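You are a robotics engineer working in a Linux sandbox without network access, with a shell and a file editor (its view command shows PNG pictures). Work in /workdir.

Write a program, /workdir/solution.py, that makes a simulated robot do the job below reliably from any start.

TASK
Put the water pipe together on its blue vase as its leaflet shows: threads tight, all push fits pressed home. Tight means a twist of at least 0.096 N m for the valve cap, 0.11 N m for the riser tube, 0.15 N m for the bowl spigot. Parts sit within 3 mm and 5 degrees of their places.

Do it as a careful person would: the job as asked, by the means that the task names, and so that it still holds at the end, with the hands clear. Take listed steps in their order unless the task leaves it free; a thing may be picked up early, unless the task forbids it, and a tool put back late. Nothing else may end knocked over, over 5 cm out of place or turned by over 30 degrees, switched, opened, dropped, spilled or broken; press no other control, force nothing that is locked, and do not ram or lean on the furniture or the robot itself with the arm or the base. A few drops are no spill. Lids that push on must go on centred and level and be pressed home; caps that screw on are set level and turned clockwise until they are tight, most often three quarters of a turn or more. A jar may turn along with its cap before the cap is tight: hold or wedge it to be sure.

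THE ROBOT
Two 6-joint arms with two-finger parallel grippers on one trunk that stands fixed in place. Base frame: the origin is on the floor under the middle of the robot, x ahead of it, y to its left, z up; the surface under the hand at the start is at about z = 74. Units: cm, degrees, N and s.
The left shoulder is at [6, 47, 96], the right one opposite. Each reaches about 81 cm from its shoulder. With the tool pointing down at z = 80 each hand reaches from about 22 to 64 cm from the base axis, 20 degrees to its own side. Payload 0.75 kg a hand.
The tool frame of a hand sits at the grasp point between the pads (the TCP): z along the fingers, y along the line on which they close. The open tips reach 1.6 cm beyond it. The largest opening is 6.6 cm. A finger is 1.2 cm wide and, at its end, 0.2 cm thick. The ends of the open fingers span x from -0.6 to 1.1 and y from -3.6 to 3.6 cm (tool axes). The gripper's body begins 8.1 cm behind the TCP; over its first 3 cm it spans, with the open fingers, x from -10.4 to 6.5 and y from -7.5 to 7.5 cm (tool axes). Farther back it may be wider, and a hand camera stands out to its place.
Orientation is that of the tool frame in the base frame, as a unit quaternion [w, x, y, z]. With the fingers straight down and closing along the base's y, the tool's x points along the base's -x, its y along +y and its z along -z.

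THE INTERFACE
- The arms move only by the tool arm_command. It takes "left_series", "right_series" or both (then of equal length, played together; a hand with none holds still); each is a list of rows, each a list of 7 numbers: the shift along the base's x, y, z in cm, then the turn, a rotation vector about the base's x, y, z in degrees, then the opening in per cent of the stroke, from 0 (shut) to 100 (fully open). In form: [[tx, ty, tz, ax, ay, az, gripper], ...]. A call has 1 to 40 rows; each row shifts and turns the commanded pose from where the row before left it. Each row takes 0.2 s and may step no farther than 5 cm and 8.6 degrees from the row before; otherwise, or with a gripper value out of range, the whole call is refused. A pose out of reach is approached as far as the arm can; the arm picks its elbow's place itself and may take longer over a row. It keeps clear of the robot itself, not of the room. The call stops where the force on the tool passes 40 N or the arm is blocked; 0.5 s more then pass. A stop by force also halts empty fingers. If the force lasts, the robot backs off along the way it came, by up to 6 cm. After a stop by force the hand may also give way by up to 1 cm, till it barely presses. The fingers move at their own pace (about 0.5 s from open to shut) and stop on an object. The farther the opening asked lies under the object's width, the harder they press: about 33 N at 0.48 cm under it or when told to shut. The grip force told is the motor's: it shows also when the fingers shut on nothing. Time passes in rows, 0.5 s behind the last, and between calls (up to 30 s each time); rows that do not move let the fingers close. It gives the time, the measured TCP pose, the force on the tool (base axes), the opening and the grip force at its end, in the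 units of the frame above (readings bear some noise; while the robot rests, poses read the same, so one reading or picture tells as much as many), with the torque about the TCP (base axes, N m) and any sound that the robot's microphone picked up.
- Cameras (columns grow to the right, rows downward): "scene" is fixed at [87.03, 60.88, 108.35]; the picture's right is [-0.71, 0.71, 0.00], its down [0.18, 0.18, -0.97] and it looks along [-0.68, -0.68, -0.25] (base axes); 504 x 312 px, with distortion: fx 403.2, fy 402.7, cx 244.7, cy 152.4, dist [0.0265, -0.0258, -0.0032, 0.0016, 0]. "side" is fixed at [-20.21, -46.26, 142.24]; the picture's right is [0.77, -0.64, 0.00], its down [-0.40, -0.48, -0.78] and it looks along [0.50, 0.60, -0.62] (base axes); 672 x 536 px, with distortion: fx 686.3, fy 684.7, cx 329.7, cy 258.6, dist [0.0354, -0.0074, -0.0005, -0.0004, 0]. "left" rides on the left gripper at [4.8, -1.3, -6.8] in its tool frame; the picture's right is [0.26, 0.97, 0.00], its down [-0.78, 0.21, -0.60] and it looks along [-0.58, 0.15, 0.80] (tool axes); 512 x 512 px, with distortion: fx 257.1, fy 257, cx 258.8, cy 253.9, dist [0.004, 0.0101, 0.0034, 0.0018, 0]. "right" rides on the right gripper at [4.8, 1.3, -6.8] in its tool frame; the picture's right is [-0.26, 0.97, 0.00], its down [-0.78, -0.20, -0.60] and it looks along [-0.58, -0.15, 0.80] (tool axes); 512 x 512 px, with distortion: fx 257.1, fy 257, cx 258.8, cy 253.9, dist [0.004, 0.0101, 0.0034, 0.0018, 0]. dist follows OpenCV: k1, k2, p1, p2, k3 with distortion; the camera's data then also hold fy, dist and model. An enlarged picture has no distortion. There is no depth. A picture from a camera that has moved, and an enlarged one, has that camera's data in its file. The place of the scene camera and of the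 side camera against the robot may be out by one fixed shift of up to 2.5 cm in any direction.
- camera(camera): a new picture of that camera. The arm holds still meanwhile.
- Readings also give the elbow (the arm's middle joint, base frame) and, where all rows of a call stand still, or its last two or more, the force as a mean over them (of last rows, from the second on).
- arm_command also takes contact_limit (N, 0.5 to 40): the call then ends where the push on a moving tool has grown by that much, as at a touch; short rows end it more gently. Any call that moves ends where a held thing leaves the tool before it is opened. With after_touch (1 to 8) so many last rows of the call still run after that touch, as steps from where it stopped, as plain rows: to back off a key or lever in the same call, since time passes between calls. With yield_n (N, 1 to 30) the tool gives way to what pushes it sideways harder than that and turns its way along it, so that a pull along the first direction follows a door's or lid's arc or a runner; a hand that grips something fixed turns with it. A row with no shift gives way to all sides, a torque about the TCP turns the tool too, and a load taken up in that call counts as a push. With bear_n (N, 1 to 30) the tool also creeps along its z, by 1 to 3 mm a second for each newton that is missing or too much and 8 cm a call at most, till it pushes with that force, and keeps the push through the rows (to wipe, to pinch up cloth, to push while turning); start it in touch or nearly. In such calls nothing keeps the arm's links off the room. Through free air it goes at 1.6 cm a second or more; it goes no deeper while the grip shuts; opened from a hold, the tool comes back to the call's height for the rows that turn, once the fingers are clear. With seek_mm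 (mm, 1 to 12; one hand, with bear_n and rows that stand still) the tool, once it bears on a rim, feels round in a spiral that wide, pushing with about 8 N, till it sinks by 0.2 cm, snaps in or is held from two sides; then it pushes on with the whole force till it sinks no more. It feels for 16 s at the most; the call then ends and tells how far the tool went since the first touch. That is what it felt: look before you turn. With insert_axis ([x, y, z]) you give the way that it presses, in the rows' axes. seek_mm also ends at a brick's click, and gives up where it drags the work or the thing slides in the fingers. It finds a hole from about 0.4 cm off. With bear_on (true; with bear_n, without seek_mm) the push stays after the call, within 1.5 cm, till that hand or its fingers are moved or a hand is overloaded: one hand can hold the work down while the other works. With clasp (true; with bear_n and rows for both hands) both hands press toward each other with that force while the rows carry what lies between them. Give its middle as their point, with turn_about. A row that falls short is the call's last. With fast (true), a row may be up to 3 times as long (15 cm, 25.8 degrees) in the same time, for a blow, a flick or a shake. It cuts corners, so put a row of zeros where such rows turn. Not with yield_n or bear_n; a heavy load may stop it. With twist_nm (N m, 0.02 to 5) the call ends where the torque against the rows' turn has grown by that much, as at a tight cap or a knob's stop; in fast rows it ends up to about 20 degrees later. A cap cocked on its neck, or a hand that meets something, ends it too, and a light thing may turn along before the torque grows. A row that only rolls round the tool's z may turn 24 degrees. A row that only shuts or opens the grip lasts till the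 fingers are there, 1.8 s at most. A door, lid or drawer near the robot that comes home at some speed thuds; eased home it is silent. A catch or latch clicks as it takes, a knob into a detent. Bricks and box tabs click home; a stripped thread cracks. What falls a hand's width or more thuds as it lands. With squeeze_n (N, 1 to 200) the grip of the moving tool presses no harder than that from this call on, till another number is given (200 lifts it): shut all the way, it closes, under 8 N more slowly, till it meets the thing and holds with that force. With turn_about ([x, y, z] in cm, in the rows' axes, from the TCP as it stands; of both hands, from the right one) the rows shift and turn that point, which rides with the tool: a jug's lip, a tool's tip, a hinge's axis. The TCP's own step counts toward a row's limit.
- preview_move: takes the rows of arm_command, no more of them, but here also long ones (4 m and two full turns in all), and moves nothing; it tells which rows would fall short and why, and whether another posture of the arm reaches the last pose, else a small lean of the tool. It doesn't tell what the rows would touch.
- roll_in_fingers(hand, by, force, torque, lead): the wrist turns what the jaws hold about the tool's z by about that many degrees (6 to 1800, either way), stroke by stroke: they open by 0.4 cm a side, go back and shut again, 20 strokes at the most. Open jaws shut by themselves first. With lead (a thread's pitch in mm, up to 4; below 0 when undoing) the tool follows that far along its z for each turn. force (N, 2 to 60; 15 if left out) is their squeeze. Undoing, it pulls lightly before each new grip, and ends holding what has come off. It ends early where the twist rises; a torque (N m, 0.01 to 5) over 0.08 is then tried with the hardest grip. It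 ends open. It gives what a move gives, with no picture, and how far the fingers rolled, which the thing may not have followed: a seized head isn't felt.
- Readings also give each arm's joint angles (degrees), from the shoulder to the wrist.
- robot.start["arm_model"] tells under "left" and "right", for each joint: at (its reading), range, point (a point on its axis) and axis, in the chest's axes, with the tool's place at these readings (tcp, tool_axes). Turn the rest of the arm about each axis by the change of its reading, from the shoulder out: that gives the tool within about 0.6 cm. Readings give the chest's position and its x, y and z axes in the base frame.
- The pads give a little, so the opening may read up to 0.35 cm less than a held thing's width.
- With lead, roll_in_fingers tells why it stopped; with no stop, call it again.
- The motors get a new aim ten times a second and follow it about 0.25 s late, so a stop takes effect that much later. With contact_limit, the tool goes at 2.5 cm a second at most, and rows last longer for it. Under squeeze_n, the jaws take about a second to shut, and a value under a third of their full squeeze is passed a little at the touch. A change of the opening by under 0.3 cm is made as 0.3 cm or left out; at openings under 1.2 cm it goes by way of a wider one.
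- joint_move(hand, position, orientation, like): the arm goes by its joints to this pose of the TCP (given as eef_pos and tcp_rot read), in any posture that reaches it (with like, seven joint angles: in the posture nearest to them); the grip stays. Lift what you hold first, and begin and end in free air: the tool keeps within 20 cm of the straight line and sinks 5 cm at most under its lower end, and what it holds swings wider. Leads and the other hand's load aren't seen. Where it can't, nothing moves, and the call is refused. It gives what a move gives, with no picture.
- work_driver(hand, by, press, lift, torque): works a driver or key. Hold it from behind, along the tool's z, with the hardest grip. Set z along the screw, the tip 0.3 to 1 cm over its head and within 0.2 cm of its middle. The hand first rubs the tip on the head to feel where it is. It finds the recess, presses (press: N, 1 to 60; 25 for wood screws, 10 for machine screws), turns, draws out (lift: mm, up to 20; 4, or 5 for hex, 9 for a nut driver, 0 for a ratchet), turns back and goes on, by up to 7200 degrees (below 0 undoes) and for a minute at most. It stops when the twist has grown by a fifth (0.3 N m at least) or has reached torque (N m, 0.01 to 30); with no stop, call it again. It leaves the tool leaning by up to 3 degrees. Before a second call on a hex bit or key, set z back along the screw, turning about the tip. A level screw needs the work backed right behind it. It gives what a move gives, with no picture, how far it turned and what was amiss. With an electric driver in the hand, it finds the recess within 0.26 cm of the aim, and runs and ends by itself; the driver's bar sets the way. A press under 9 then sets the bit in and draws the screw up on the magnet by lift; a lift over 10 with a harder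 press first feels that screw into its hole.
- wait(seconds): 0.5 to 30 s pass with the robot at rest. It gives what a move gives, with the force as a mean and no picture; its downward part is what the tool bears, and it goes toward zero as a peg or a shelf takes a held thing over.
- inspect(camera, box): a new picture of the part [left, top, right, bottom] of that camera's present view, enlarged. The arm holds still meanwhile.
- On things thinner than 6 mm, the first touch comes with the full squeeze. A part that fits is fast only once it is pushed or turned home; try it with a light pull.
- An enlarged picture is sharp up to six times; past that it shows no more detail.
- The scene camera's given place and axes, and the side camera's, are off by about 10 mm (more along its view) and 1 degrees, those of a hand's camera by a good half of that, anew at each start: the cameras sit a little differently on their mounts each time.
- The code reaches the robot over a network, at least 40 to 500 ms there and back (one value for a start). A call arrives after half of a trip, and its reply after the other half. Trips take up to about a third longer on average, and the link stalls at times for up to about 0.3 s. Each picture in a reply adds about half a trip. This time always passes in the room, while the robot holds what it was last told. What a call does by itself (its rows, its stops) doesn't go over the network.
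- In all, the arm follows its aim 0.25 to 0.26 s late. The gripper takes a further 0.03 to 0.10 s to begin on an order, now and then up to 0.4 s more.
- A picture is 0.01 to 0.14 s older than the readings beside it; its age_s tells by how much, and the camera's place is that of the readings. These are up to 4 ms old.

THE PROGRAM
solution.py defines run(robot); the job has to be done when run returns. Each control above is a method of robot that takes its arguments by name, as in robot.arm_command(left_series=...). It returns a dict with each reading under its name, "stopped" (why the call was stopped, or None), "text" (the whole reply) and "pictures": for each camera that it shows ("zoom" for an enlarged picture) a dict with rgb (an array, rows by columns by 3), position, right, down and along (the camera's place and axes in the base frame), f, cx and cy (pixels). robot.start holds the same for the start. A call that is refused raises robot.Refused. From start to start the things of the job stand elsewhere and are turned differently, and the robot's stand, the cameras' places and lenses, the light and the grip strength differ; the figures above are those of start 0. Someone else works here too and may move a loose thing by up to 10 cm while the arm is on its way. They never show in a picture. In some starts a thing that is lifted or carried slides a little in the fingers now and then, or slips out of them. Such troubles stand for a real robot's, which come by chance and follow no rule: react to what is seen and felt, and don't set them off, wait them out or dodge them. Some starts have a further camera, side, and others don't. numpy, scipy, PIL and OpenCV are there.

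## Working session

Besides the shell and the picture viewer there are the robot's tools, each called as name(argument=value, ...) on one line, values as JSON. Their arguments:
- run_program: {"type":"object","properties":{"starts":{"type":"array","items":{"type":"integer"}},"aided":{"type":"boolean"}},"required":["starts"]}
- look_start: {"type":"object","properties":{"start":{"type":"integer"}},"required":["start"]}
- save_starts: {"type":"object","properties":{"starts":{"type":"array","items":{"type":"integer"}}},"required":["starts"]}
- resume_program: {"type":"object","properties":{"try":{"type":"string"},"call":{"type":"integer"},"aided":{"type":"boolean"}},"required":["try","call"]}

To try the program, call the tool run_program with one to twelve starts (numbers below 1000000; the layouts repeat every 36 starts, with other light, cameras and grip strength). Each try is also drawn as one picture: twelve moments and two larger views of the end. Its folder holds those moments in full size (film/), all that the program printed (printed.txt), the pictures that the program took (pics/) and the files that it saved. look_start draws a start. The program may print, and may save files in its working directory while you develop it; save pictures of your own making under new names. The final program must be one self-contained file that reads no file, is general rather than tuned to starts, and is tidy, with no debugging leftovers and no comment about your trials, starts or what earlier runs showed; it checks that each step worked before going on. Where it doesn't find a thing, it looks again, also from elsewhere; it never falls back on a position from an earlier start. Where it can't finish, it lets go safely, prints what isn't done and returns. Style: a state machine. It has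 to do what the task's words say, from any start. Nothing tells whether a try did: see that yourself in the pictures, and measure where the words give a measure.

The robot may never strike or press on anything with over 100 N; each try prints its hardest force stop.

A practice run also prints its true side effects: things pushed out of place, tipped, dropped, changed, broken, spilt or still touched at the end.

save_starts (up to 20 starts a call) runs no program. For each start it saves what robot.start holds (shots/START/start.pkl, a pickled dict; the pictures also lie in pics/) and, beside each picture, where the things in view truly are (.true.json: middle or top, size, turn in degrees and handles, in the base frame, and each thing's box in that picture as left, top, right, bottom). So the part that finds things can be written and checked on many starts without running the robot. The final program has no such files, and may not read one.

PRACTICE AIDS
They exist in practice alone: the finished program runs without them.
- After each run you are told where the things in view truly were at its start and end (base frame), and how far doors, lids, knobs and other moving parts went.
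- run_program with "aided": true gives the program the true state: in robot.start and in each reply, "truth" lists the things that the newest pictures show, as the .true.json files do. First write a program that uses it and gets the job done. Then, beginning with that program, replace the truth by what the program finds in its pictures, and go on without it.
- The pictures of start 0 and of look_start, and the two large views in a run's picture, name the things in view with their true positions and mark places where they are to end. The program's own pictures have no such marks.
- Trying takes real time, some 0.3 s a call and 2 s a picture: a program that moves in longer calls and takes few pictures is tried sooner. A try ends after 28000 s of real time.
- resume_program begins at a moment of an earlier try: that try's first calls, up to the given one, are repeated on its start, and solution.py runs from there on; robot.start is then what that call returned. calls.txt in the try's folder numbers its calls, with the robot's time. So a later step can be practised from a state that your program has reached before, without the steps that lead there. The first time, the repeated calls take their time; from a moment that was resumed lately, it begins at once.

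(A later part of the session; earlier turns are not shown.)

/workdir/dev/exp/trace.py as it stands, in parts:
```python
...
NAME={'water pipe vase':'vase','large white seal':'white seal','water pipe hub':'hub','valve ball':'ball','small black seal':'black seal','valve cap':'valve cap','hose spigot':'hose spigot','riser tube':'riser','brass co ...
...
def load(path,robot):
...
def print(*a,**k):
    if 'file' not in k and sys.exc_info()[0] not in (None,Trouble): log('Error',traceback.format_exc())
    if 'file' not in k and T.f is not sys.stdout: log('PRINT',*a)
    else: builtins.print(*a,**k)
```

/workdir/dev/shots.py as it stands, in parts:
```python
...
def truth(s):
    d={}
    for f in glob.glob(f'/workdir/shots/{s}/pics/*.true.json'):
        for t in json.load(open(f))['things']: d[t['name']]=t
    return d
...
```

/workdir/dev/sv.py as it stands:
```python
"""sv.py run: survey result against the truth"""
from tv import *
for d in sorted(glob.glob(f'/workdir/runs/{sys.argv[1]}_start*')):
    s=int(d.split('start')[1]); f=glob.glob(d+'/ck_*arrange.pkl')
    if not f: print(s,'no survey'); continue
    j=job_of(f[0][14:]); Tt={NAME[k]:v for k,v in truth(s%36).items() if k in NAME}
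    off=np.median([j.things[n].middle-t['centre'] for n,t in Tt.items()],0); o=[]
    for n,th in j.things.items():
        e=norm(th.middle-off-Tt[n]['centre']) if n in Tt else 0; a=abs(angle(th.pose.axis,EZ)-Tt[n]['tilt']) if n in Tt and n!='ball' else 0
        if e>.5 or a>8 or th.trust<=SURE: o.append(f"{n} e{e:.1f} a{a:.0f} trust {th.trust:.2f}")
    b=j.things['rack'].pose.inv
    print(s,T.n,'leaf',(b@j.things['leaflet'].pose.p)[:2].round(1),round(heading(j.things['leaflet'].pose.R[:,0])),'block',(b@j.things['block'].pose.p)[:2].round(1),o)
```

```bash
cd /workdir/dev; for s in 117 119 124 127 133 134 136 138 139 141 142; do echo "== $s"; awk '/STATE press head/{f=1} /STATE choose lid/{f=0} f' ../runs/043_start$s/log.txt | grep "head \(ok\|?\|no\)" | tail -2 | cut -c1-150; grep " lid ok" ../runs/043_start$s/log.txt | tail -1 | cut -c1-150; grep " pipe " ../runs/043_start$s/log.txt | tail -1 | cut -c1-150; done; cat exp/trace.py | head -120
```

```text
== 117
1192   check l head ok 0.66 1.0 7 [ 45.9  -18.81  99.93] t1.5 loc [-0.   -0.03  0.84] TRUE [45.2, -18.5, 99.9] t2 y26
1193   check l head ok 0.72 1.0 0 [ 45.89 -18.8   99.93] t1.7 loc [ 0.01 -0.04  0.84] TRUE [45.2, -18.5, 99.9] t2 y26
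1224   check l lid ok 0.61 0.87 1 [ 45.76 -18.85 103.47] t1.5 loc [-0.03  0.01  4.51] TRUE [45.0, -18.6, 103.4] t2 y-120
1226 PRINT The water pipe is put together.
== 119
1259   check l head ok 0.61 1.0 8 [34.97 -8.71 99.81] t0.8 loc [-0.02 -0.02  0.77] TRUE [35.1, -8.3, 99.8] t0 y-143
1260   check l head ok 0.75 1.0 2 [34.99 -8.7  99.83] t0.2 loc [-0.01 -0.01  0.8 ] TRUE [35.1, -8.3, 99.8] t0 y-143
1295   check l lid ok 0.55 0.87 0 [ 34.99  -8.71 103.36] t0.6 loc [-0.02 -0.    4.48] TRUE [35.1, -8.2, 103.4] t0 y-55
1297 PRINT The water pipe is put together.
== 124
1245   check l head ok 0.74 1.0 3 [ 39.17 -11.93  99.86] t0.4 loc [ 0.   -0.01  0.82] TRUE [39.0, -11.8, 99.8] t0 y-142
1246   check l head ok 0.8 1.0 0 [ 39.17 -11.92  99.86] t0.4 loc [-0.    0.    0.82] TRUE [39.0, -11.8, 99.8] t0 y-142
1285   check l lid ok 0.65 0.83 0 [ 39.08 -11.95 103.4 ] t0.3 loc [-0.11  0.    4.5 ] TRUE [39.0, -11.8, 103.4] t0 y9
1287 PRINT The water pipe is put together.
== 127
1212   check l head ok 0.72 1.0 8 [ 39.07 -12.65  99.93] t2.7 loc [0.04 0.03 0.92] TRUE [40.2, -11.3, 99.9] t3 y-109
1213   check l head ok 0.8 1.0 0 [ 39.08 -12.65  99.92] t2.8 loc [0.03 0.03 0.91] TRUE [40.2, -11.3, 99.9] t3 y-109
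1250   check l lid ok 0.63 0.81 1 [ 38.94 -12.87 103.41] t2.7 loc [0.13 0.02 4.49] TRUE [40.0, -11.5, 103.4] t3 y147
1252 PRINT The water pipe is put together.
== 133
1248   check l head ok 0.69 1.0 10 [ 45.52 -16.66  99.93] t2.7 loc [ 0.03 -0.01  0.87] TRUE [45.6, -15.1, 99.9] t3 y108
1249   check l head ok 0.73 1.0 1 [ 45.5  -16.65  99.93] t2.9 loc [ 0.03 -0.01  0.87] TRUE [45.6, -15.1, 99.9] t3 y108
1285   check l lid ok 0.62 0.84 0 [ 45.44 -16.81 103.51] t2.8 loc [-0.01 -0.11  4.55] TRUE [45.5, -15.2, 103.4] t3 y-86
1287 PRINT The water pipe is put together.
== 134
1232   check l head ok 0.73 1.0 2 [38.23 -9.84 99.83] t0.3 loc [-0.01  0.01  0.83] TRUE [36.6, -11.4, 99.8] t0 y128
1233   check l head ok 0.78 1.0 1 [38.24 -9.82 99.83] t0.3 loc [-0.    0.02  0.83] TRUE [36.6, -11.4, 99.8] t0 y128
1270   check l lid ok 0.6 0.78 1 [ 38.26  -9.88 103.37] t0.5 loc [0.09 0.03 4.51] TRUE [36.7, -11.5, 103.4] t0 y28
1272 PRINT The water pipe is put together.
== 136
1259   check r head ok 0.75 1.0 7 [38.33  8.86 99.97] t3.7 loc [ 0.05 -0.04  0.94] TRUE [38.4, 9.1, 99.9] t4 y-5
1260   check r head ok 0.8 1.0 0 [38.32  8.85 99.96] t3.8 loc [ 0.04 -0.03  0.92] TRUE [38.4, 9.1, 99.9] t4 y-5
1298   check r lid ok 0.65 0.91 0 [ 38.14   9.04 103.45] t3.5 loc [0.04 0.04 4.47] TRUE [38.2, 9.2, 103.5] t4 y154
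1300 PRINT The water pipe is put together.
== 138
1334   check l head ok 0.79 1.0 3 [34.77 -6.9  99.83] t0.4 loc [-0.03  0.01  0.8 ] TRUE [33.5, -8.5, 99.8] t0 y-127
1335   check l head ok 0.83 1.0 1 [34.77 -6.87 99.83] t0.4 loc [-0.01  0.    0.81] TRUE [33.5, -8.5, 99.8] t0 y-127
1366   check l lid ok 0.61 0.87 0 [ 34.79  -6.85 103.38] t0.9 loc [ 0.02 -0.01  4.49] TRUE [33.5, -8.4, 103.4] t0 y-24
1369 PRINT The water pipe is put together.
== 139
1252   check l head ok 0.64 1.0 14 [38.94 -9.99 99.93] t2.8 loc [ 0.1  -0.07  0.92] TRUE [38.9, -10.3, 99.9] t3 y-168
1253   check l head ok 0.75 1.0 1 [ 38.93 -10.02  99.93] t3.0 loc [ 0.08 -0.05  0.92] TRUE [38.9, -10.3, 99.9] t3 y-168
1286   check l lid ok 0.62 0.87 1 [ 38.85 -10.18 103.43] t2.9 loc [-0.05  0.    4.5 ] TRUE [38.7, -10.4, 103.5] t3 y-13
1288 PRINT The water pipe is put together.
== 141
1607   check l head ok 0.63 1.0 2 [ 40.49 -12.17  99.88] t1.9 loc [-0.    0.02  0.88] TRUE [40.7, -12.0, 99.9] t1 y-13
1608   check l head ok 0.73 1.0 0 [ 40.49 -12.14  99.87] t1.9 loc [0.   0.03 0.87] TRUE [40.7, -12.0, 99.9] t1 y-13
1644   check l lid ok 0.61 0.92 1 [ 40.42 -12.23 103.41] t1.4 loc [0.03 0.   4.54] TRUE [40.6, -12.0, 103.4] t1 y-137
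1646 PRINT The water pipe is put together.
== 142
1218   check l head ok 0.73 1.0 7 [ 41.91 -13.71  99.95] t1.8 loc [0.04 0.01 0.89] TRUE [41.5, -12.5, 99.9] t2 y129
1219   check l head ok 0.75 1.0 0 [ 41.91 -13.72  99.95] t1.9 loc [0.03 0.01 0.89] TRUE [41.5, -12.5, 99.9] t2 y129
1255   check l lid ok 0.63 0.8 1 [ 41.78 -13.86 103.47] t2.3 loc [-0.1   0.04  4.5 ] TRUE [41.3, -12.6, 103.4] t2 y56
1258 PRINT The water pipe is put together.


# ---- development tracing (not part of the final program)
import resource, pickle, time, os, sys, traceback
cv2.setNumThreads(1); resource.setrlimit(resource.RLIMIT_CPU,(1200,1200))
np.set_printoptions(precision=2,suppress=True,linewidth=220)
NAME={'water pipe vase':'vase','large white seal':'white seal','water pipe hub':'hub','valve ball':'ball','small black seal':'black seal','valve cap':'valve cap','hose spigot':'hose spigot','riser tube':'riser','brass collar':'collar','green stem bead':'bead','coal dish':'dish','bowl spigot':'bowl spigot','orange bowl seal':'orange seal','clay pipe head':'head','coal lid':'lid'}
J=[None]
class T: noise=0; pipe=[]; f=None; n=0; t=0; truth={}; fresh={}; pics=0; last=None
def log(*a):
    if T.f is None: T.f=open('log.txt','w')
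    print(T.n,*[round(float(x),2) if isinstance(x,(float,np.floating)) else x for x in a],file=T.f,flush=True)
USUAL=('eef_pos','tcp_rot','force','torque','width','angles','elbow','chest','time','text','pictures','truth','stopped','joints allow','stops so far')
class Spy:
    def __init__(s,robot): s.robot=robot; s.start=robot.start; s.Refused=robot.Refused
    def __getattr__(s,name):
        def call(**k):
            r=getattr(s.robot,name)(**k); T.n+=1; T.t=r.get('time',T.t)
            if r.get('truth'): T.fresh={NAME[t['name']]:t for t in r['truth'] if t['name'] in NAME}; T.truth.update(T.fresh)
            if name not in('camera','inspect'):
                T.last=r; h=k.get('hand') or ('left' if 'left_series' in k else 'right')
                log('   .',name[:4],h[0],len(k.get(h+'_series',[])),{a:b for a,b in k.items() if 'series' not in a and a!='hand'} or '',np.array(r[h+'_eef_pos']),'F',np.array(r[h+'_force']),'Mz',r[h+'_wrist_torque'][2],'w',r[h+'_width'],r[h+'_grip_force'],r['stopped'] or '',{a:b for a,b in r.items() if not any(u in a for u in USUAL)} or '')
            if r.get('heard'): T.noise=2
            if T.noise and name in('camera','inspect') and T.fresh: T.noise-=1; log('  Z',*[f"{n[:5]} {t['foot_top_z'][0]}/{t['centre'][2]}/{t['foot_top_z'][1]}" for n,t in T.fresh.items() if t['centre'][2]>82])
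            return r
        return call
def overlay(fit,text,size=300):
    view,shape,pose=fit.view,fit.shape,fit.pose
    uv=view.project(pose@shape.corners); lo,hi=np.maximum(uv.min(0),0),np.minimum(uv.max(0),view.size); s=max((hi-lo).max()*1.3,20); c=(lo+hi)/2; k=size/s
    M=np.array([[k,0,size/2-k*c[0]],[0,k,size/2-k*c[1]]]); im=cv2.warpAffine(view.rgb,M,(size,size),flags=cv2.INTER_CUBIC)
    if hasattr(fit,'agreement') and len(fit.agreement)==len(fit.outline.uv):
        for (u,v),a in zip(fit.outline.uv*k+M[:,2],fit.agreement): cv2.circle(im,(int(u*16),int(v*16)),10,(0,255,0) if a>.35 else (255,0,0),-1,cv2.LINE_AA,4)
    im=np.ascontiguousarray(im[::-1,::-1,::-1]); cv2.putText(im,text,(3,14),0,.45,(0,255,255),1)
    T.pics+=1; cv2.imwrite(f'fit_{T.n:04d}_{T.pics:04d}_{text.split(":")[0].replace(" ","_")}.jpg',im)
def after(cls,name):
    def wrap_(hook):
        old=getattr(cls,name)
        def new(*a,**k): r=old(*a,**k); hook(r,*a,**k); return r
        new.__name__=name; setattr(cls,name,new)
    return wrap_
def told(th):
    t=T.fresh.get(th.name)
    return f"{th.middle} t{angle(th.pose.axis,EZ):.1f}"+(f" loc {th.local.p}" if th.parent else '')+(f" TRUE {t['centre']} t{t['tilt']} y{t['yaw']:.0f}" if t else '')
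@after(Shot,'match')
def _(fit,shot,frame,shape,*a):
    if not a: T.fit=fit
@after(World,'check')
def _(r,world,shot,th,*a,**k):
    f=r or T.fit
    if f is not T.fit: log('  MOVED',th.name,T.fit.score)
    if r is None and f.share<.15: return
    if th.base.name=='vase' and th is not J[0].newest and r is not False and sys._getframe(2).f_code.co_name in('<listcomp>','look_at_pipe'):
        T.pipe.append(f"{th.name[:3]}{'' if r else '?'}{int(f.score*100)}"+(f"!{f.surprise:.0f}" if getattr(f,'surprise',0)>8 else '')); return
    if T.pipe:
        h=world.things['hub']; h=h if h.parent and h is not J[0].newest else world.things['vase']; t=T.fresh.get(h.name) or T.fresh.get('vase')
        log('  pipe',*T.pipe,h.middle[:2],f"{heading(h.pose.R[:,0]):.0f}",*((t['centre'],t['yaw'],f"t{t['tilt']}") if t else ())); T.pipe=[]
    if not QUIET[0] or r is False: 
        log('  check',shot.arm.hand[0],th.name,'ok' if r else r,f.score,f.share,round(getattr(f,'surprise',-1)),told(th)); overlay(f,f'{th.name}: {T.n} {f.score:.2f} {"ok" if r else r}')
QUIET=[0]
_review=World.review
def review(w,s): QUIET[0]=1; _review(w,s); QUIET[0]=0
World.review=review
@after(World,'admit')
def _(r,world,shot,th,fit): log('  FOUND',shot.arm.hand[0],th.name,fit.score,'weak',fit.weakest(),told(th)); overlay(fit,f'found {th.name}: {T.n} {fit.score:.2f}')
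@after(Planner,'turning')
def _(r,job,step):
    if r[2]: log('HOLD',r[2].cost,r[2].grip.pose@PINCH,r[2].grip.pose.axis,len(r[1]))
@after(Job,'in_place')
def _(r,job,step,arm): log('CONFIRM',step.name,bool(r),job.height(step),angle(job.things[step.name].local.axis,EZ),job.unsnapped())
@after(Shot,'sheet')
def _(r,shot): log('  sheet',r[0],r[1].p,heading(r[1].R[:,0]))
class Saver(pickle.Pickler):
    def persistent_id(s,o):
        if isinstance(o,Spy): return ('robot',0)
        if isinstance(o,type) and globals().get(o.__name__) is o: return ('cls',o.__name__)
        if isinstance(o,Shape): return ('shape',[k for k in SHAPES if SHAPES[k] is o][0])
        if isinstance(o,Step): return ('step',STEPS.index(o))
def save(job,state):
    with open(f'ck_{T.n:04d}_{state}.pkl','wb') as f: Saver(f).dump((job,state,T.n))
def load(path,robot):
    class L(pickle.Unpickler):
        def find_class(s,m,n): return getattr(robot,'Refused',Trouble) if n=='Refused' else super().find_class(m,n)
        def persistent_load(s,i): return {'robot':lambda k:robot,'cls':globals().get,'shape':SHAPES.get,'step':STEPS.__getitem__}[i[0]](i[1])
    job,state,T.n=L(open(path,'rb')).load()
    for k,v in dict(mishaps=(Trouble,),ready=job.__dict__.get('site') is None,states=0,bumps=[],pressed=[],pops=job.world.sounds['pop'],checks=collections.Counter()).items(): job.__dict__.setdefault(k,v)
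    job.chart.__dict__.setdefault('inside',job.__dict__.get('inside') if job.__dict__.get('inside') is not None else 0*job.chart.seen)
    if job.__dict__.get('site') is None: job.site=job.things['vase'].pose.p
    if not hasattr(job.world,'sounds'):
        done=[s for s in STEPS if s not in job.todo]; job.presses=0; job.target=None; job.worker=job.arms[0]
        job.world.sounds=job.arms[0].sounds=job.arms[1].sounds=collections.Counter(snap=sum(bool(s.press) for s in done))
        for s in done: job.attach(s,0,.015,.25)
        if done: job.things['vase'].jostle(.5)
    return job,state
@after(Arm,'glide')
def _(r,arm,pose,*a,**k):
  if T.f is not sys.stdout: T.f.seek(T.f.tell()-1); print(' miss',(10*(arm.tool.pose@PINCH-pose@PINCH)).round(1),file=T.f)
def traced(job,state,stop=None):
    J[0]=job
    while state:
        log('STATE',state.__name__,job.todo[0].name if job.todo else '',f'{T.t:.0f}s cpu {time.process_time():.0f} {resource.getrusage(0).ru_maxrss>>10}M'); save(job,state.__name__)
        if stop and stop(job,state.__name__): return
        try: state=job.attempt(state)
        except Exception: log(traceback.format_exc()); return
        e=job.errand
        if state and state.__name__ in('take','offer','fit','set_down','tug') and e and e.cost<np.inf: log('ERRAND',e.arm.hand,e.thing.name,e.cost,'fit' if job.arrive.__name__=='fit' and not e.onward else e.goal.p,(e.grip.pose@PINCH)[::2],'tilts',angle((e.start@e.grip.pose).axis,-EZ),angle((e.goal@e.grip.pose).axis,-EZ))
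def begin(robot,ck=None,stop=None):
    robot=Spy(robot)
    if ck: job,state=load('/workdir/runs/'+ck,robot); job.robot=robot
    else:
        job,state=Job(robot),'survey'
        for a in job.arms: a.lens.rgb=None
    return job,getattr(job,state)
_play=Arm.play
def play(arm,aims,pace,**k):
    a,m,t=arm.aim.copy(),arm.tool.motors.copy(),T.t; r=_play(arm,aims,pace,**k)
    with open('moves.pk','ab') as f: pickle.dump((T.n,arm.hand,t,T.t,a,np.array(aims),m,arm.tool.motors.copy(),arm.sense.copy(),arm.lag(m),arm.lag(arm.tool.motors),sys._getframe(1).f_code.co_name,sys._getframe(1).f_locals.get('free')),f)
    return r
Arm.play=play
Arm.steadies=False; Arm.failures=[]; Job.tries=Job.carries=0
import builtins
```

```bash
cd /workdir/dev; W=170 ./rg 043_start131 1318 1420 | grep -v " pipe " | cut -c1-150 | head -130
```

```text
1318 r 10 [34.22 -10.26 107.78] F [-6.2 -7.9 -4.3] w 4.79 0.1 miss [0.2 0.1 -0.9]
1318 STATE confirm head 2546s cpu 522 297M
1318 STATE press head 2546s cpu 522 297M
1319 l 16 [34.11 -4.49 90.99] F [-2.9 3.6 2.2] w 3.76 0.1 
1320 Z ball 87.2/88.2/89.2 colla 89.2/90.5/91.8 bead 91.8/93.3/94.8 dish 94.8/95.6/96.4 white 82.9/84.1/85.4 hub 76.9/83.0/89.0 valve 87.6/88.6/89.6 b
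1320 l head ok 0.82 0.36 2 [35.42 -7.94 100.15] t12.5 loc [-0.06 -0.06 1.17] TRUE [34.0 -9.6 100.1] t12
1321 Z ball 87.2/88.2/89.2 colla 89.2/90.5/91.8 bead 91.8/93.3/94.8 dish 94.8/95.6/96.4 white 82.9/84.1/85.4 hub 76.9/83.0/89.0 valve 87.6/88.6/89.6 b
1321 l hub ok 0.54 0.5 2 [35.36 -8.44 82.92] t0.4 loc [-0.04 0. -6.04] TRUE [33.9 -10.1 83.0] t0
1322 l 7 [34.51 -6.44 90.38] F [-2.8 4. 2.1] w 3.76 0.0 miss [-0.7 -0. 0.3]
1323 l 5 [34.95 -7.77 89.89] F [-3.1 5.5 2.2] w 3.76 0.0 miss [0.4 0.9 0.2]
1324 l 3 [35.05 -7.93 89.72] F [-2.8 4.8 4.2] w 3.76 0.1 miss [1.5 -0.9 3.4]
1325 l 5 [34.94 -8.06 89.68] F [-2. 1.2 6.1] w 3.76 0.0 
1326 l 6 [35.06 -8.02 89.65] F [0. -0.7 11.3] w 3.76 0.0 
1327 l 6 [35.15 -8.01 89.65] F [1. -1.2 17.5] w 3.76 0.0 {'heard': 'snap'}
1328 l 5 [35.06 -8.08 89.64] F [-1.3 0.9 22.5] w 3.76 0.0 
1329 l 5 [35.07 -8.09 89.63] F [-1.7 1.1 27.6] w 3.76 0.2 
1330 l 5 [35.07 -8.1 89.62] F [-1.6 3.5 31.] w 3.76 0.0 
1331 l 4 [35.11 -8.1 89.61] F [-3.2 3.3 34.1] w 3.76 0.0 
1332 l 22 [35.23 -8.14 89.74] F [-1.1 1.7 0.8] w 3.76 0.2 
1333 l 10 [34.04 -4.52 91.68] F [2.8 -5.6 -5.3] w 3.76 0.1 miss [1. -3.6 2.4]
1333 STATE confirm head 2577s cpu 525 297M
1333 STATE press head 2577s cpu 525 297M
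1333 STATE confirm head 2577s cpu 525 297M
1333 STATE press head 2577s cpu 525 297M
1334 l 16 [34.22 -4.5 91.] F [-1.5 2.2 2.8] w 3.76 0.1 
1335 Z ball 87.3/88.2/89.2 colla 89.2/90.5/91.8 bead 91.8/93.3/94.8 dish 94.8/95.6/96.4 white 82.9/84.2/85.4 hub 76.9/83.0/89.0 valve 87.6/88.6/89.6 b
1335 l head ok 0.82 0.35 1 [35.43 -7.94 100.15] t12.4 loc [-0.05 -0.05 1.18] TRUE [34.0 -9.6 100.1] t12
1336 Z ball 87.3/88.2/89.2 colla 89.2/90.5/91.8 bead 91.8/93.3/94.8 dish 94.8/95.6/96.4 white 82.9/84.2/85.4 hub 76.9/83.0/89.0 valve 87.6/88.6/89.6 b
1336 l hub ok 0.57 0.55 4 [35.36 -8.42 82.92] t0.5 loc [-0.04 -0. -6.04] TRUE [33.9 -10.1 83.0] t0
1337 l 7 [34.3 -6.26 90.06] F [-3.6 5.5 2.1] w 3.76 0.1 miss [-2.6 1.6 -2.7]
1338 l 5 [34.44 -6.49 90.37] F [-4.1 4.8 2.5] w 3.76 0.1 miss [-1.2 -0.7 0.3]
1339 l 4 [34.71 -6.42 90.45] F [-2.5 3.9 1.8] w 3.76 0.0 miss [1.6 -0. 0.8]
1340 l 5 [34.74 -6.42 90.44] F [1.5 -1.6 2.3] w 3.76 0.1 miss [2.1 0. 0.8]
1341 l 4 [34.53 -6.5 90.38] F [2.5 -1.7 0.] w 3.76 0.1 miss [-0.2 -0.5 0.2]
1342 l 6 [34.78 -7.71 89.74] F [-2.4 5.8 3.2] w 3.76 0.0 miss [-1.6 1. -1.5]
1343 l 4 [34.83 -7.91 89.83] F [-3.4 5.8 2.] w 3.76 0.1 miss [-0.9 -0.8 -0.7]
1344 l 4 [35.06 -7.85 89.7] F [-1. 1.4 2.3] w 3.76 0.0 miss [1.4 -0.3 3.2]
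1345 l 4 [35.12 -7.84 89.69] F [1.3 -1.1 7.5] w 3.76 0.0 
1346 l 6 [35.24 -7.77 89.68] F [1.4 -1.1 10.9] w 3.76 0.1 
1347 l 6 [35.1 -7.83 89.66] F [-0.8 0.2 18.] w 3.76 0.0 
1348 l 5 [35.1 -7.84 89.65] F [-2.6 2.9 22.5] w 3.76 0.1 
1349 l 5 [35.07 -7.87 89.64] F [-2.7 3.8 26.9] w 3.76 0.1 
1350 l 5 [35.23 -7.83 89.63] F [-2.8 2.6 31.2] w 3.76 0.1 
1351 l 20 [35.26 -7.85 89.7] F [-0.1 -0.8 -0.4] w 3.76 0.1 
1352 l 10 [34.02 -4.29 91.49] F [3.1 -5. -4.7] w 3.76 0.1 miss [0.7 -1.4 0.5]
1352 STATE confirm head 2614s cpu 528 297M
1353 r head ok 0.69 0.99 1 [35.42 -7.98 100.14] t12.4 loc [-0.12 -0.09 1.16] TRUE [34.0 -9.7 100.1] t11
1354 r head ok 0.73 0.99 3 [35.45 -7.97 100.14] t11.7 loc [-0.07 -0.04 1.16] TRUE [34.0 -9.7 100.1] t11
1354 CONFIRM head False 0.31 11.62 1
1355 r 25 [32.14 -13.25 107.27] F [4.2 4.4 1.8] w 6.57 0.1 
1356 r head ok 0.81 1.0 1 [35.47 -7.99 100.11] t11.2 loc [-0. -0.02 1.12] TRUE [34.0 -9.7 100.1] t11
1357 r head ok 0.83 1.0 0 [35.47 -7.99 100.12] t11.2 loc [0. -0.02 1.13] TRUE [34.0 -9.7 100.1] t11
1357 CONFIRM head False 0.29 11.04 1
1358 r 29 [40.02 -14.18 103.95] F [-7.2 -2.1 -1.1] w 6.57 0.0 
1359 r head ok 0.77 1.0 0 [35.49 -7.99 100.13] t11.0 loc [-0. -0.02 1.15] TRUE [34.0 -9.7 100.1] t11
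1360 r head ok 0.82 1.0 0 [35.5 -8. 100.13] t11.1 loc [0.01 -0.03 1.15] TRUE [34.0 -9.7 100.1] t11
1360 CONFIRM head False 0.31 10.96 1
1361 l 31 [33.03 -3.48 106.88] F [-3.1 3.8 -1.3] w 6.55 0.0 
1362 l head ok 0.79 1.0 0 [35.5 -8.01 100.1] t11.3 loc [0.03 -0.03 1.12] TRUE [34.0 -9.7 100.1] t11
1363 l head ok 0.8 1.0 0 [35.5 -8. 100.11] t11.3 loc [0.01 -0.02 1.13] TRUE [34.0 -9.7 100.1] t11
1363 CONFIRM head False 0.29 11.2 1
1363 PRINT In 'confirm': the head was not seen to sit in its place.
1363 STATE recover head 2638s cpu 534 297M
1363 STATE choose head 2638s cpu 534 297M
1364 r 27 [28.97 -19.79 102.46] F [3.7 2.6 0.8] w 6.57 0.1 
1365 r vase ok 0.64 0.35 5 [35.46 -8.46 79.24] t0.2 TRUE [33.9 -10.1 79.2] t0
1366 r valve cap ok 0.76 1.0 0 [36.68 -12.36 88.62] t0.3 loc [-4.09 0.02 10.79] TRUE [34.9 -14.1 88.6] t0
1366 r black seal ok 0.75 0.24 1 [34.26 -4.57 88.93] t0.3 loc [4.1 -0.01 11.13] TRUE [32.9 -6.1 88.9] t0
1366 r hub ok 0.62 0.39 2 [35.48 -8.4 82.92] t0.5 loc [-0.04 -0. -6.04] TRUE [33.9 -10.1 83.0] t0
1367 r 18 [33.19 -13.48 107.48] F [-2.6 -3.1 -0.7] w 6.57 0.1 
1368 r head ok 0.78 1.0 0 [35.51 -8. 100.12] t11.1 loc [-0.04 -0.09 1.13] TRUE [34.0 -9.7 100.1] t11
1368 STATE fasten head 2656s cpu 540 297M
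1368 STATE press head 2656s cpu 540 297M
1369 l 29 [27.85 40.73 110.85] F [3.7 -2. 2.2] w 6.55 0.0 
1370 r 25 [34.2 -10.34 106.68] F [-4.4 -6.6 -3.9] w 4.79 0.0 
1371 r head ok 0.69 0.96 3 [35.46 -7.96 100.12] t11.4 loc [-0.06 -0.04 1.13] TRUE [34.0 -9.7 100.1] t11
1372 r 6 [34.24 -10.1 104.84] F [6.4 7.9 2.9] w 4.79 0.0 miss [0.3 1.3 -0.4]
1373 r 4 [34.15 -10.2 104.87] F [6.3 7.5 3.3] w 4.79 0.1 miss [-0.5 0.2 0.1]
1374 r 3 [34.13 -10.19 104.59] F [4. 4.7 3.] w 4.79 0.0 miss [-1. 0.1 2.2]
1375 r 4 [34.16 -10.26 104.5] F [0.6 1.7 1.9] w 4.79 0.0 
1376 r 4 [34.08 -10.35 103.65] F [-1.7 -2.5 0.6] w 4.79 0.1 
1377 r 6 [34.1 -10.35 102.67] F [2.4 4.1 10.4] w 4.77 0.1 
1378 r 6 [34.08 -10.33 102.58] F [1.4 3.6 20.3] w 4.77 0.0 {'heard': 'pop'}
1379 r 4 [34.05 -10.37 102.58] F [-2.1 -3.8 20.3] w 4.79 0.3 
1380 r 4 [34.06 -10.36 102.57] F [0.2 -0.1 26.] w 4.79 0.9 
1381 r 3 [34.06 -10.36 102.57] F [-0.7 -1.9 26.9] w 4.79 0.3 
1382 r 11 [34.04 -10.45 102.62] F [-1.7 -0.7 -0.4] w 4.79 0.0 
1383 r 10 [34.17 -10.36 107.75] F [-5. -8.1 -4.3] w 4.79 0.0 miss [-0.6 -1.4 0.8]
1383 STATE confirm head 2690s cpu 541 297M
1383 STATE press head 2690s cpu 541 297M
1384 l 38 [34.01 -4.52 90.84] F [-2.7 3.7 2.4] w 3.76 0.0 
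1385 Z ball 87.2/88.2/89.2 colla 89.2/90.5/91.8 bead 91.8/93.3/94.8 dish 94.8/95.6/96.4 white 82.9/84.1/85.4 hub 76.9/83.0/89.0 valve 87.6/88.6/89.6 b
1385 l head ok 0.81 0.35 3 [35.44 -7.95 100.12] t11.5 loc [-0.04 -0.02 1.14] TRUE [34.0 -9.6 100.1] t12
1386 Z ball 87.2/88.2/89.2 colla 89.2/90.5/91.8 bead 91.8/93.3/94.8 dish 94.8/95.6/96.4 white 82.9/84.1/85.4 hub 76.9/83.0/89.0 valve 87.6/88.6/89.6 b
1386 l hub ok 0.56 0.58 2 [35.35 -8.42 82.93] t0.4 loc [-0.04 -0. -6.04] TRUE [33.9 -10.1 83.0] t0
1387 l 6 [34.74 -6.34 90.4] F [-2.3 5.6 2.1] w 3.76 0.0 miss [1.8 0.8 0.6]
1388 l 5 [34.55 -6.53 90.33] F [0.6 1.6 2.6] w 3.76 0.0 miss [0.2 -0.9 -0.]
1389 l 6 [34.79 -7.75 90.01] F [-3.8 4.8 1.2] w 3.76 0.0 miss [-1.3 0.8 1.3]
1390 l 4 [34.78 -7.9 89.72] F [-3.5 4.3 2.] w 3.76 0.1 miss [-1.3 -0.7 -1.7]
1391 l 6 [35.09 -7.81 89.9] F [0.5 -1.9 -4.4] w 3.76 0.0 miss [1.8 0.3 0.1]
1392 l 5 [35.05 -7.81 89.94] F [4.4 -5.6 -4.5] w 3.76 0.0 miss [1.4 0.2 0.4]
1393 l 7 [34.91 -7.79 89.69] F [-0.7 1.4 3.9] w 3.76 0.0 miss [0. 0.1 3.3]
1394 l 4 [34.88 -7.79 89.69] F [-0.3 -0.2 5.6] w 3.76 0.1 
1395 l 6 [34.87 -7.8 89.67] F [-0.5 1.7 10.3] w 3.76 0.1 
1396 l 6 [34.86 -7.82 89.66] F [-2.2 4.3 20.] w 3.76 0.1 {'heard': 'snap'}
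1397 l 5 [34.84 -7.85 89.66] F [-1.7 3.1 23.7] w 3.76 0.0 
1398 l 5 [34.98 -7.84 89.64] F [-1.6 2.1 27.2] w 3.76 0.0 
1399 l 5 [34.87 -7.9 89.62] F [-3.4 3.5 31.] w 3.76 0.1 
1400 l 4 [34.86 -7.92 89.61] F [-3.8 4.1 35.2] w 3.76 0.1 
1401 l 22 [34.85 -7.98 89.73] F [0.8 -0.5 -0.6] w 3.76 0.1 
1402 l 9 [33.74 -4.29 91.42] F [3. -5.6 -4.1] w 3.76 0.1 miss [-2.1 -1.5 -0.3]
1402 STATE confirm head 2733s cpu 544 297M
1403 Z ball 87.3/88.2/89.2 colla 89.2/90.5/91.8 bead 91.8/93.3/94.8 dish 94.8/95.6/96.4 white 82.9/84.2/85.4 hub 76.9/83.0/89.0 valve 87.6/88.6/89.6 b
1403 r head ok 0.7 0.98 0 [35.45 -7.96 100.12] t11.9 loc [-0.08 -0.05 1.14] TRUE [34.0 -9.7 100.1] t11
1404 Z ball 87.3/88.2/89.2 colla 89.2/90.5/91.8 bead 91.8/93.3/94.8 dish 94.8/95.6/96.4 white 82.9/84.2/85.4 hub 76.9/83.0/89.0 valve 87.6/88.6/89.6 b
1404 r head ok 0.73 0.98 1 [35.47 -7.96 100.12] t11.7 loc [-0.05 -0.03 1.14] TRUE [34.0 -9.7 100.1] t11
1404 CONFIRM head False 0.3 11.52 1
1405 r 25 [32.2 -13.26 107.39] F [2.9 4.3 1.5] w 6.57 0.0 
1406 r head ok 0.81 1.0 0 [35.48 -7.96 100.09] t11.2 loc [-0. -0.01 1.11] TRUE [34.0 -9.7 100.1] t11
1407 r head ok 0.84 1.0 0 [35.48 -7.96 100.1] t11.2 loc [0. -0.02 1.11] TRUE [34.0 -9.7 100.1] t11
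1407 CONFIRM head False 0.28 11.06 1
1408 r 29 [40.12 -14.03 103.62] F [-7.2 -2.2 -1.2] w 6.57 0.0 
1409 r head ok 0.74 1.0 0 [35.51 -7.98 100.13] t11.1 loc [0. -0.03 1.14] TRUE [34.0 -9.7 100.1] t11
1410 r head ok 0.82 1.0 0 [35.51 -7.99 100.13] t11.1 loc [0.01 -0.03 1.15] TRUE [34.0 -9.7 100.1] t11
1410 CONFIRM head False 0.31 11.01 1
1411 l 31 [31.58 -4.02 106.38] F [-1.6 6.2 -1.8] w 6.55 0.1 
1412 l head ok 0.81 1.0 0 [35.52 -7.99 100.1] t11.4 loc [0.02 -0.03 1.12] TRUE [34.0 -9.7 100.1] t11
1413 l head ok 0.82 1.0 0 [35.51 -7.98 100.1] t11.4 loc [0.01 -0.02 1.13] TRUE [34.0 -9.7 100.1] t11
1413 CONFIRM head False 0.29 11.28 1
1413 PRINT In 'confirm': the head was not seen to sit in its place.
```

```bash
cd /workdir/dev; grep -n "passed its limit\|blocked" ../runs/043_start*/log.txt | grep -v PRINT | cut -c1-210; echo; W=170 ./rg 043_start131 138 156 | cut -c1-170; echo; W=170 ./rg 043_start138 288 299 | cut -c1-170
```

```text
../runs/043_start131/log.txt:95:150    . arm_ r 7  [ 38.77 -14.63  87.67] F [2.3 1.8 0. ] Mz 0.0 w 5.11 31.0 stopped in row 6 (right hand): the force on the tool passed its limit at 40 N (the readings are from 
../runs/043_start134/log.txt:701:602    . arm_ r 4  [ 36.55 -11.25  89.34] F [-0.7 -2.2  0.4] Mz -0.01 w 3.81 0.0 stopped in row 4 (right hand): the force on the tool passed its limit at 40 N (the readings are 
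../runs/043_start138/log.txt:243:294    . arm_ r 40  [33.26 -2.21 93.41] F [0.7 1.8 0. ] Mz -0.06 w 3.8 0.0 stopped in row 30 (right hand): the force on the tool passed its limit at 43 N (the readings are from 
../runs/043_start139/log.txt:256:254    . arm_ r 4  [38.72 -8.69 89.31] F [0.  0.5 1.4] Mz 0.05 w 3.77 0.4 stopped in row 4 (right hand): the force on the tool passed its limit at 40 N (the readings are from af
../runs/043_start141/log.txt:720:768    . arm_ r 7  [ 40.55 -14.58  90.27] F [-0.7  0.3  2.8] Mz -0.07 w 3.5 0.1 stopped in row 5 (right hand): the arm was blocked; the commanded pose is now the measured one 
../runs/043_start142/log.txt:720:584    . arm_ r 4  [ 41.24 -12.02  89.34] F [-0.4  0.7  2. ] Mz -0.01 w 3.81 0.5 stopped in row 4 (right hand): the force on the tool passed its limit at 41 N (the readings are 

138 r vase ok 0.62 0.8 1 [46.47 -0.99 79.29] t0.6 TRUE [45.3 -2.9 79.2] t0
139 r 7 [45.18 -3.4 86.92] F [-6.2 -8.1 0.] w 6.59 0.1 miss [1. -0.5 0.]
140 r vase ok 0.63 0.81 0 [46.49 -0.98 79.29] t0.6 TRUE [45.3 -2.9 79.2] t0
141 r 5 [45.24 -2.93 85.37] F [-2.9 -3.6 1.4] w 6.59 0.1 miss [-0.7 1.5 0.3]
142 r 5 [45.17 -2.88 84.84] F [0.3 0.6 3.] w 6.59 0.0 miss [-2.1 1. 1.]
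143 r 5 [45.37 -2.97 84.64] F [-5.1 -6.1 0.4] w 6.59 0.0 miss [-0. 0.3 -1.2]
144 r 1 [45.37 -2.96 84.64] F [-6.4 -6.9 -1.] w 5.19 33.5 
145 r 7 [45.37 -3.15 88.77] F [0.4 0.5 -9.6] w 5.19 33.2 miss [-0.1 -2.5 -3.7]
146 r vase ok 0.6 0.77 0 [46.53 -1.11 83.45] t0.4 loc [1.99 0.11 10.35] TRUE [45.4 -3.1 83.5] t0
146 STATE carry white seal 296s cpu 163 222M
146 ERRAND right vase 1.25 [39. -14. 74.] [-0.02 9.31] tilts 10.5 10.57
146 STATE set_down white seal 296s cpu 163 222M
147 r 20 [37.35 -15.79 89.34] F [4.7 5.7 -6.8] w 5.19 33.7 
148 r vase ok 0.57 0.77 0 [38.91 -14.08 83.99] t0.8 loc [1.95 0.12 10.35] TRUE [37.3 -15.9 84.0] t1
149 r 8 [38.72 -14.74 87.67] F [1.4 0.2 23.] w 5.11 30.9 miss [13.5 11.8 28.2]
150 r 7 [38.77 -14.63 87.67] F [2.3 1.8 0.] w 5.11 31.0 STOP 6: the force on the tool passed its limit at 40 N (the readings are from after the stop) 
150 PRINT In 'set_down': the right arm was stopped: STOP 6: the force on the tool passed its limit at 40 N (the readings are from after the stop).
150 STATE recover white seal 307s cpu 164 222M
151 r 5 [38.76 -14.66 89.43] F [0.3 0.2 -10.1] w 5.11 31.1 miss [0.1 -0.3 -1.1]
151 STATE choose white seal 309s cpu 164 222M
151 STATE carry white seal 309s cpu 164 222M
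151 ERRAND right vase 2.21 [47. -3. 74.3] [-0.02 9.3] tilts 15.27 10.34
151 STATE set_down white seal 309s cpu 164 222M
152 r 19 [45.88 -5.11 89.77] F [-8.4 -9.3 -5.9] w 5.11 30.9 
153 r vase ok 0.58 0.66 5 [46.64 -4.19 84.68] t15.8 loc [4.4 -0.12 9.4] TRUE [45.3 -6.2 84.7] t16
154 r 8 [45.6 -5.39 89.45] F [8.4 8.9 -7.] w 5.11 30.9 miss [-0.4 -2.1 -2.3]
155 r vase ok 0.55 0.66 0 [46.94 -3.24 84.25] t0.5 loc [4.31 -0.04 9.47] TRUE [45.6 -5.3 84.3] t1
156 r 9 [45.59 -5.25 85.22] F [0.6 0.9 -3.1] w 5.11 30.3 miss [-0.3 -0.2 2.1]

288 l 1 [52.19 27.47 78.21] F [6.9 -2.2 -0.6] w 3.34 32.6 
289 l 6 [52.04 27.64 82.4] F [0.9 -0.2 -7.4] w 3.3 32.2 miss [-1.1 2.5 -3.1]
290 MOVED hub 0.42
290 l hub ok 0.61 0.71 7 [50.87 31.33 81.43] t117.8 loc [5.61 -0.28 -4.25] TRUE [52.0 28.7 81.5] t118
290 STATE carry hub 559s cpu 167 223M
290 ERRAND left hub 4.38 [37.07 15.6 84.97] [0.03 7.61] tilts 17.43 80.25
290 STATE offer hub 559s cpu 177 223M
291 l 40 [35.11 9.38 86.47] F [1.1 -1.2 -0.7] w 3.34 33.1 
292 l 5 [35.08 9.39 86.44] F [1.2 -0.5 -0.3] w 3.34 32.9 
293 l hub ok 0.72 0.81 16 [34.62 10.27 85.97] t92.6 loc [4.2 0.66 -5.4] TRUE [34.4 8.7 86.1] t93
293 ERRAND right hub 1.78 fit [4.11 11.55] tilts 80.25 0.0
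293 STATE take hub 587s cpu 182 223M
294 r 40 [33.26 -2.21 93.41] F [0.7 1.8 0.] w 3.8 0.0 STOP 30: the force on the tool passed its limit at 43 N (the readings are from after the stop) 
294 PRINT In 'take': the right arm was stopped: STOP 30: the force on the tool passed its limit at 43 N (the readings are from after the stop).
294 STATE recover hub 595s cpu 183 223M
294 STATE choose hub 595s cpu 183 223M
294 STATE carry hub 595s cpu 183 223M
294 ERRAND left hub 4.5 [28.59 5.83 94.33] [0.01 7.69] tilts 79.51 93.14
294 STATE offer hub 595s cpu 193 223M
295 r 37 [50.52 -20.17 97.58] F [0.8 -1.7 -3.3] w 3.8 0.1 {'right ': "row 12 (row 12: the arm can't take that pose from this posture; short by 1.0 cm and 3.0 degrees)"}
296 r 27 [27.56 -44.6 111.76] F [0. 0.9 -2.6] w 3.8 0.1 
297 l 19 [27.15 -0.29 93.78] F [0. 0.6 -6.2] w 3.34 32.8 
298 l hub ok 0.64 0.81 0 [27.12 0.13 93.91] t93.4 loc [4.17 0.64 -5.41] TRUE [26.3 -1.0 94.0] t93
298 ERRAND right hub 1.93 fit [4.11 11.55] tilts 93.14 0.0
298 STATE take hub 620s cpu 193 223M
299 r 36 [21.96 -11.7 96.55] F [1. 0.8 2.2] w 3.8 0.2 
```

```bash
cd /workdir/dev; python3 sv.py 043 | grep "^131" ; cat > q_tmp.py <<'E'
from tv import *
import pickle
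def moves(run):
    f=open(f'/workdir/runs/{run}/moves.pk','rb'); o=[]
    while True:
        try: o.append(pickle.load(f))
        except EOFError: return o
for m in moves('043_start138'):
    if m[0] in (294,295,296): print(m[0],m[1],'from',m[6].round(0),'to',m[7].round(0)); print(np.unique(m[5].round(0),axis=0,return_index=True)[0][np.argsort(np.unique(m[5].round(0),axis=0,return_index=True)[1])])
Tt={NAME[k]:v for k,v in truth(131%36).items() if k in NAME}
for n,t in Tt.items(): print(n,t['centre'])
E
python3 q_tmp.py; grep -n "^294\|^ *294" ../runs/043_start138/calls.txt | cut -c1-400
```

```text
131 160 leaf [ 30.9 -21.1] -2 block [-13.5 -14.5] ['vase e2.2 a0 trust 1.66', 'white seal e0.6 a0 trust 1.10', 'hub e1.5 a0 trust 0.56', 'ball e1.1 a0 trust 1.45', 'black seal e0.8 a0 trust 1.57', 'valve cap e1.2 a0 trust 0.87', 'hose spigot e4.9 a0 trust 1.13', 'riser e1.0 a0 trust 0.42', 'collar e0.8 a0 trust 0.92', 'dish e0.7 a0 trust 1.41', 'bowl spigot e0.9 a0 trust 1.26', 'orange seal e1.1 a0 trust 0.98', 'head e0.8 a1 trust 0.49', 'lid e24.7 a1 trust 0.45']
294 right from [55. 25. 83. -1. 72. 27.] to [ 48.  32. 121. -32. -74. -61.]
[[ 54.  24.  82.  -1.  72.  27.]
 [ 48.  19. 124. -34. -61. -55.]
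 [ 48.  20. 124. -34. -61. -55.]
 [ 48.  37. 122. -31. -73. -63.]]
295 right from [ 48.  32. 121. -32. -74. -61.] to [ 31.   8. 115. -26.  -0. -28.]
[[ 47.  31. 121. -31. -74. -61.]
 [  7. -26. 103.  -1. 102.  -1.]]
296 right from [ 31.   8. 115. -26.  -0. -28.] to [  8. -25. 104.  -1. 102.  -1.]
[[  7. -26. 103.  -1. 102.  -1.]]
vase [45.3, -2.9, 79.2]
ball [43.5, 15.5, 76.8]
collar [43.7, -26.8, 75.3]
bead [35.0, -6.6, 75.5]
dish [53.8, -17.9, 74.8]
lid [36.6, -15.6, 75.6]
white seal [57.7, -4.1, 75.2]
hub [55.6, 22.8, 76.6]
valve cap [31.6, 18.0, 75.0]
black seal [33.9, 9.4, 74.9]
hose spigot [27.5, -11.7, 74.9]
riser [59.3, 8.1, 75.0]
bowl spigot [29.3, 7.4, 75.4]
orange seal [25.3, -20.9, 75.0]
head [33.1, -24.8, 76.6]
294:294 595.1 s arm_command
```

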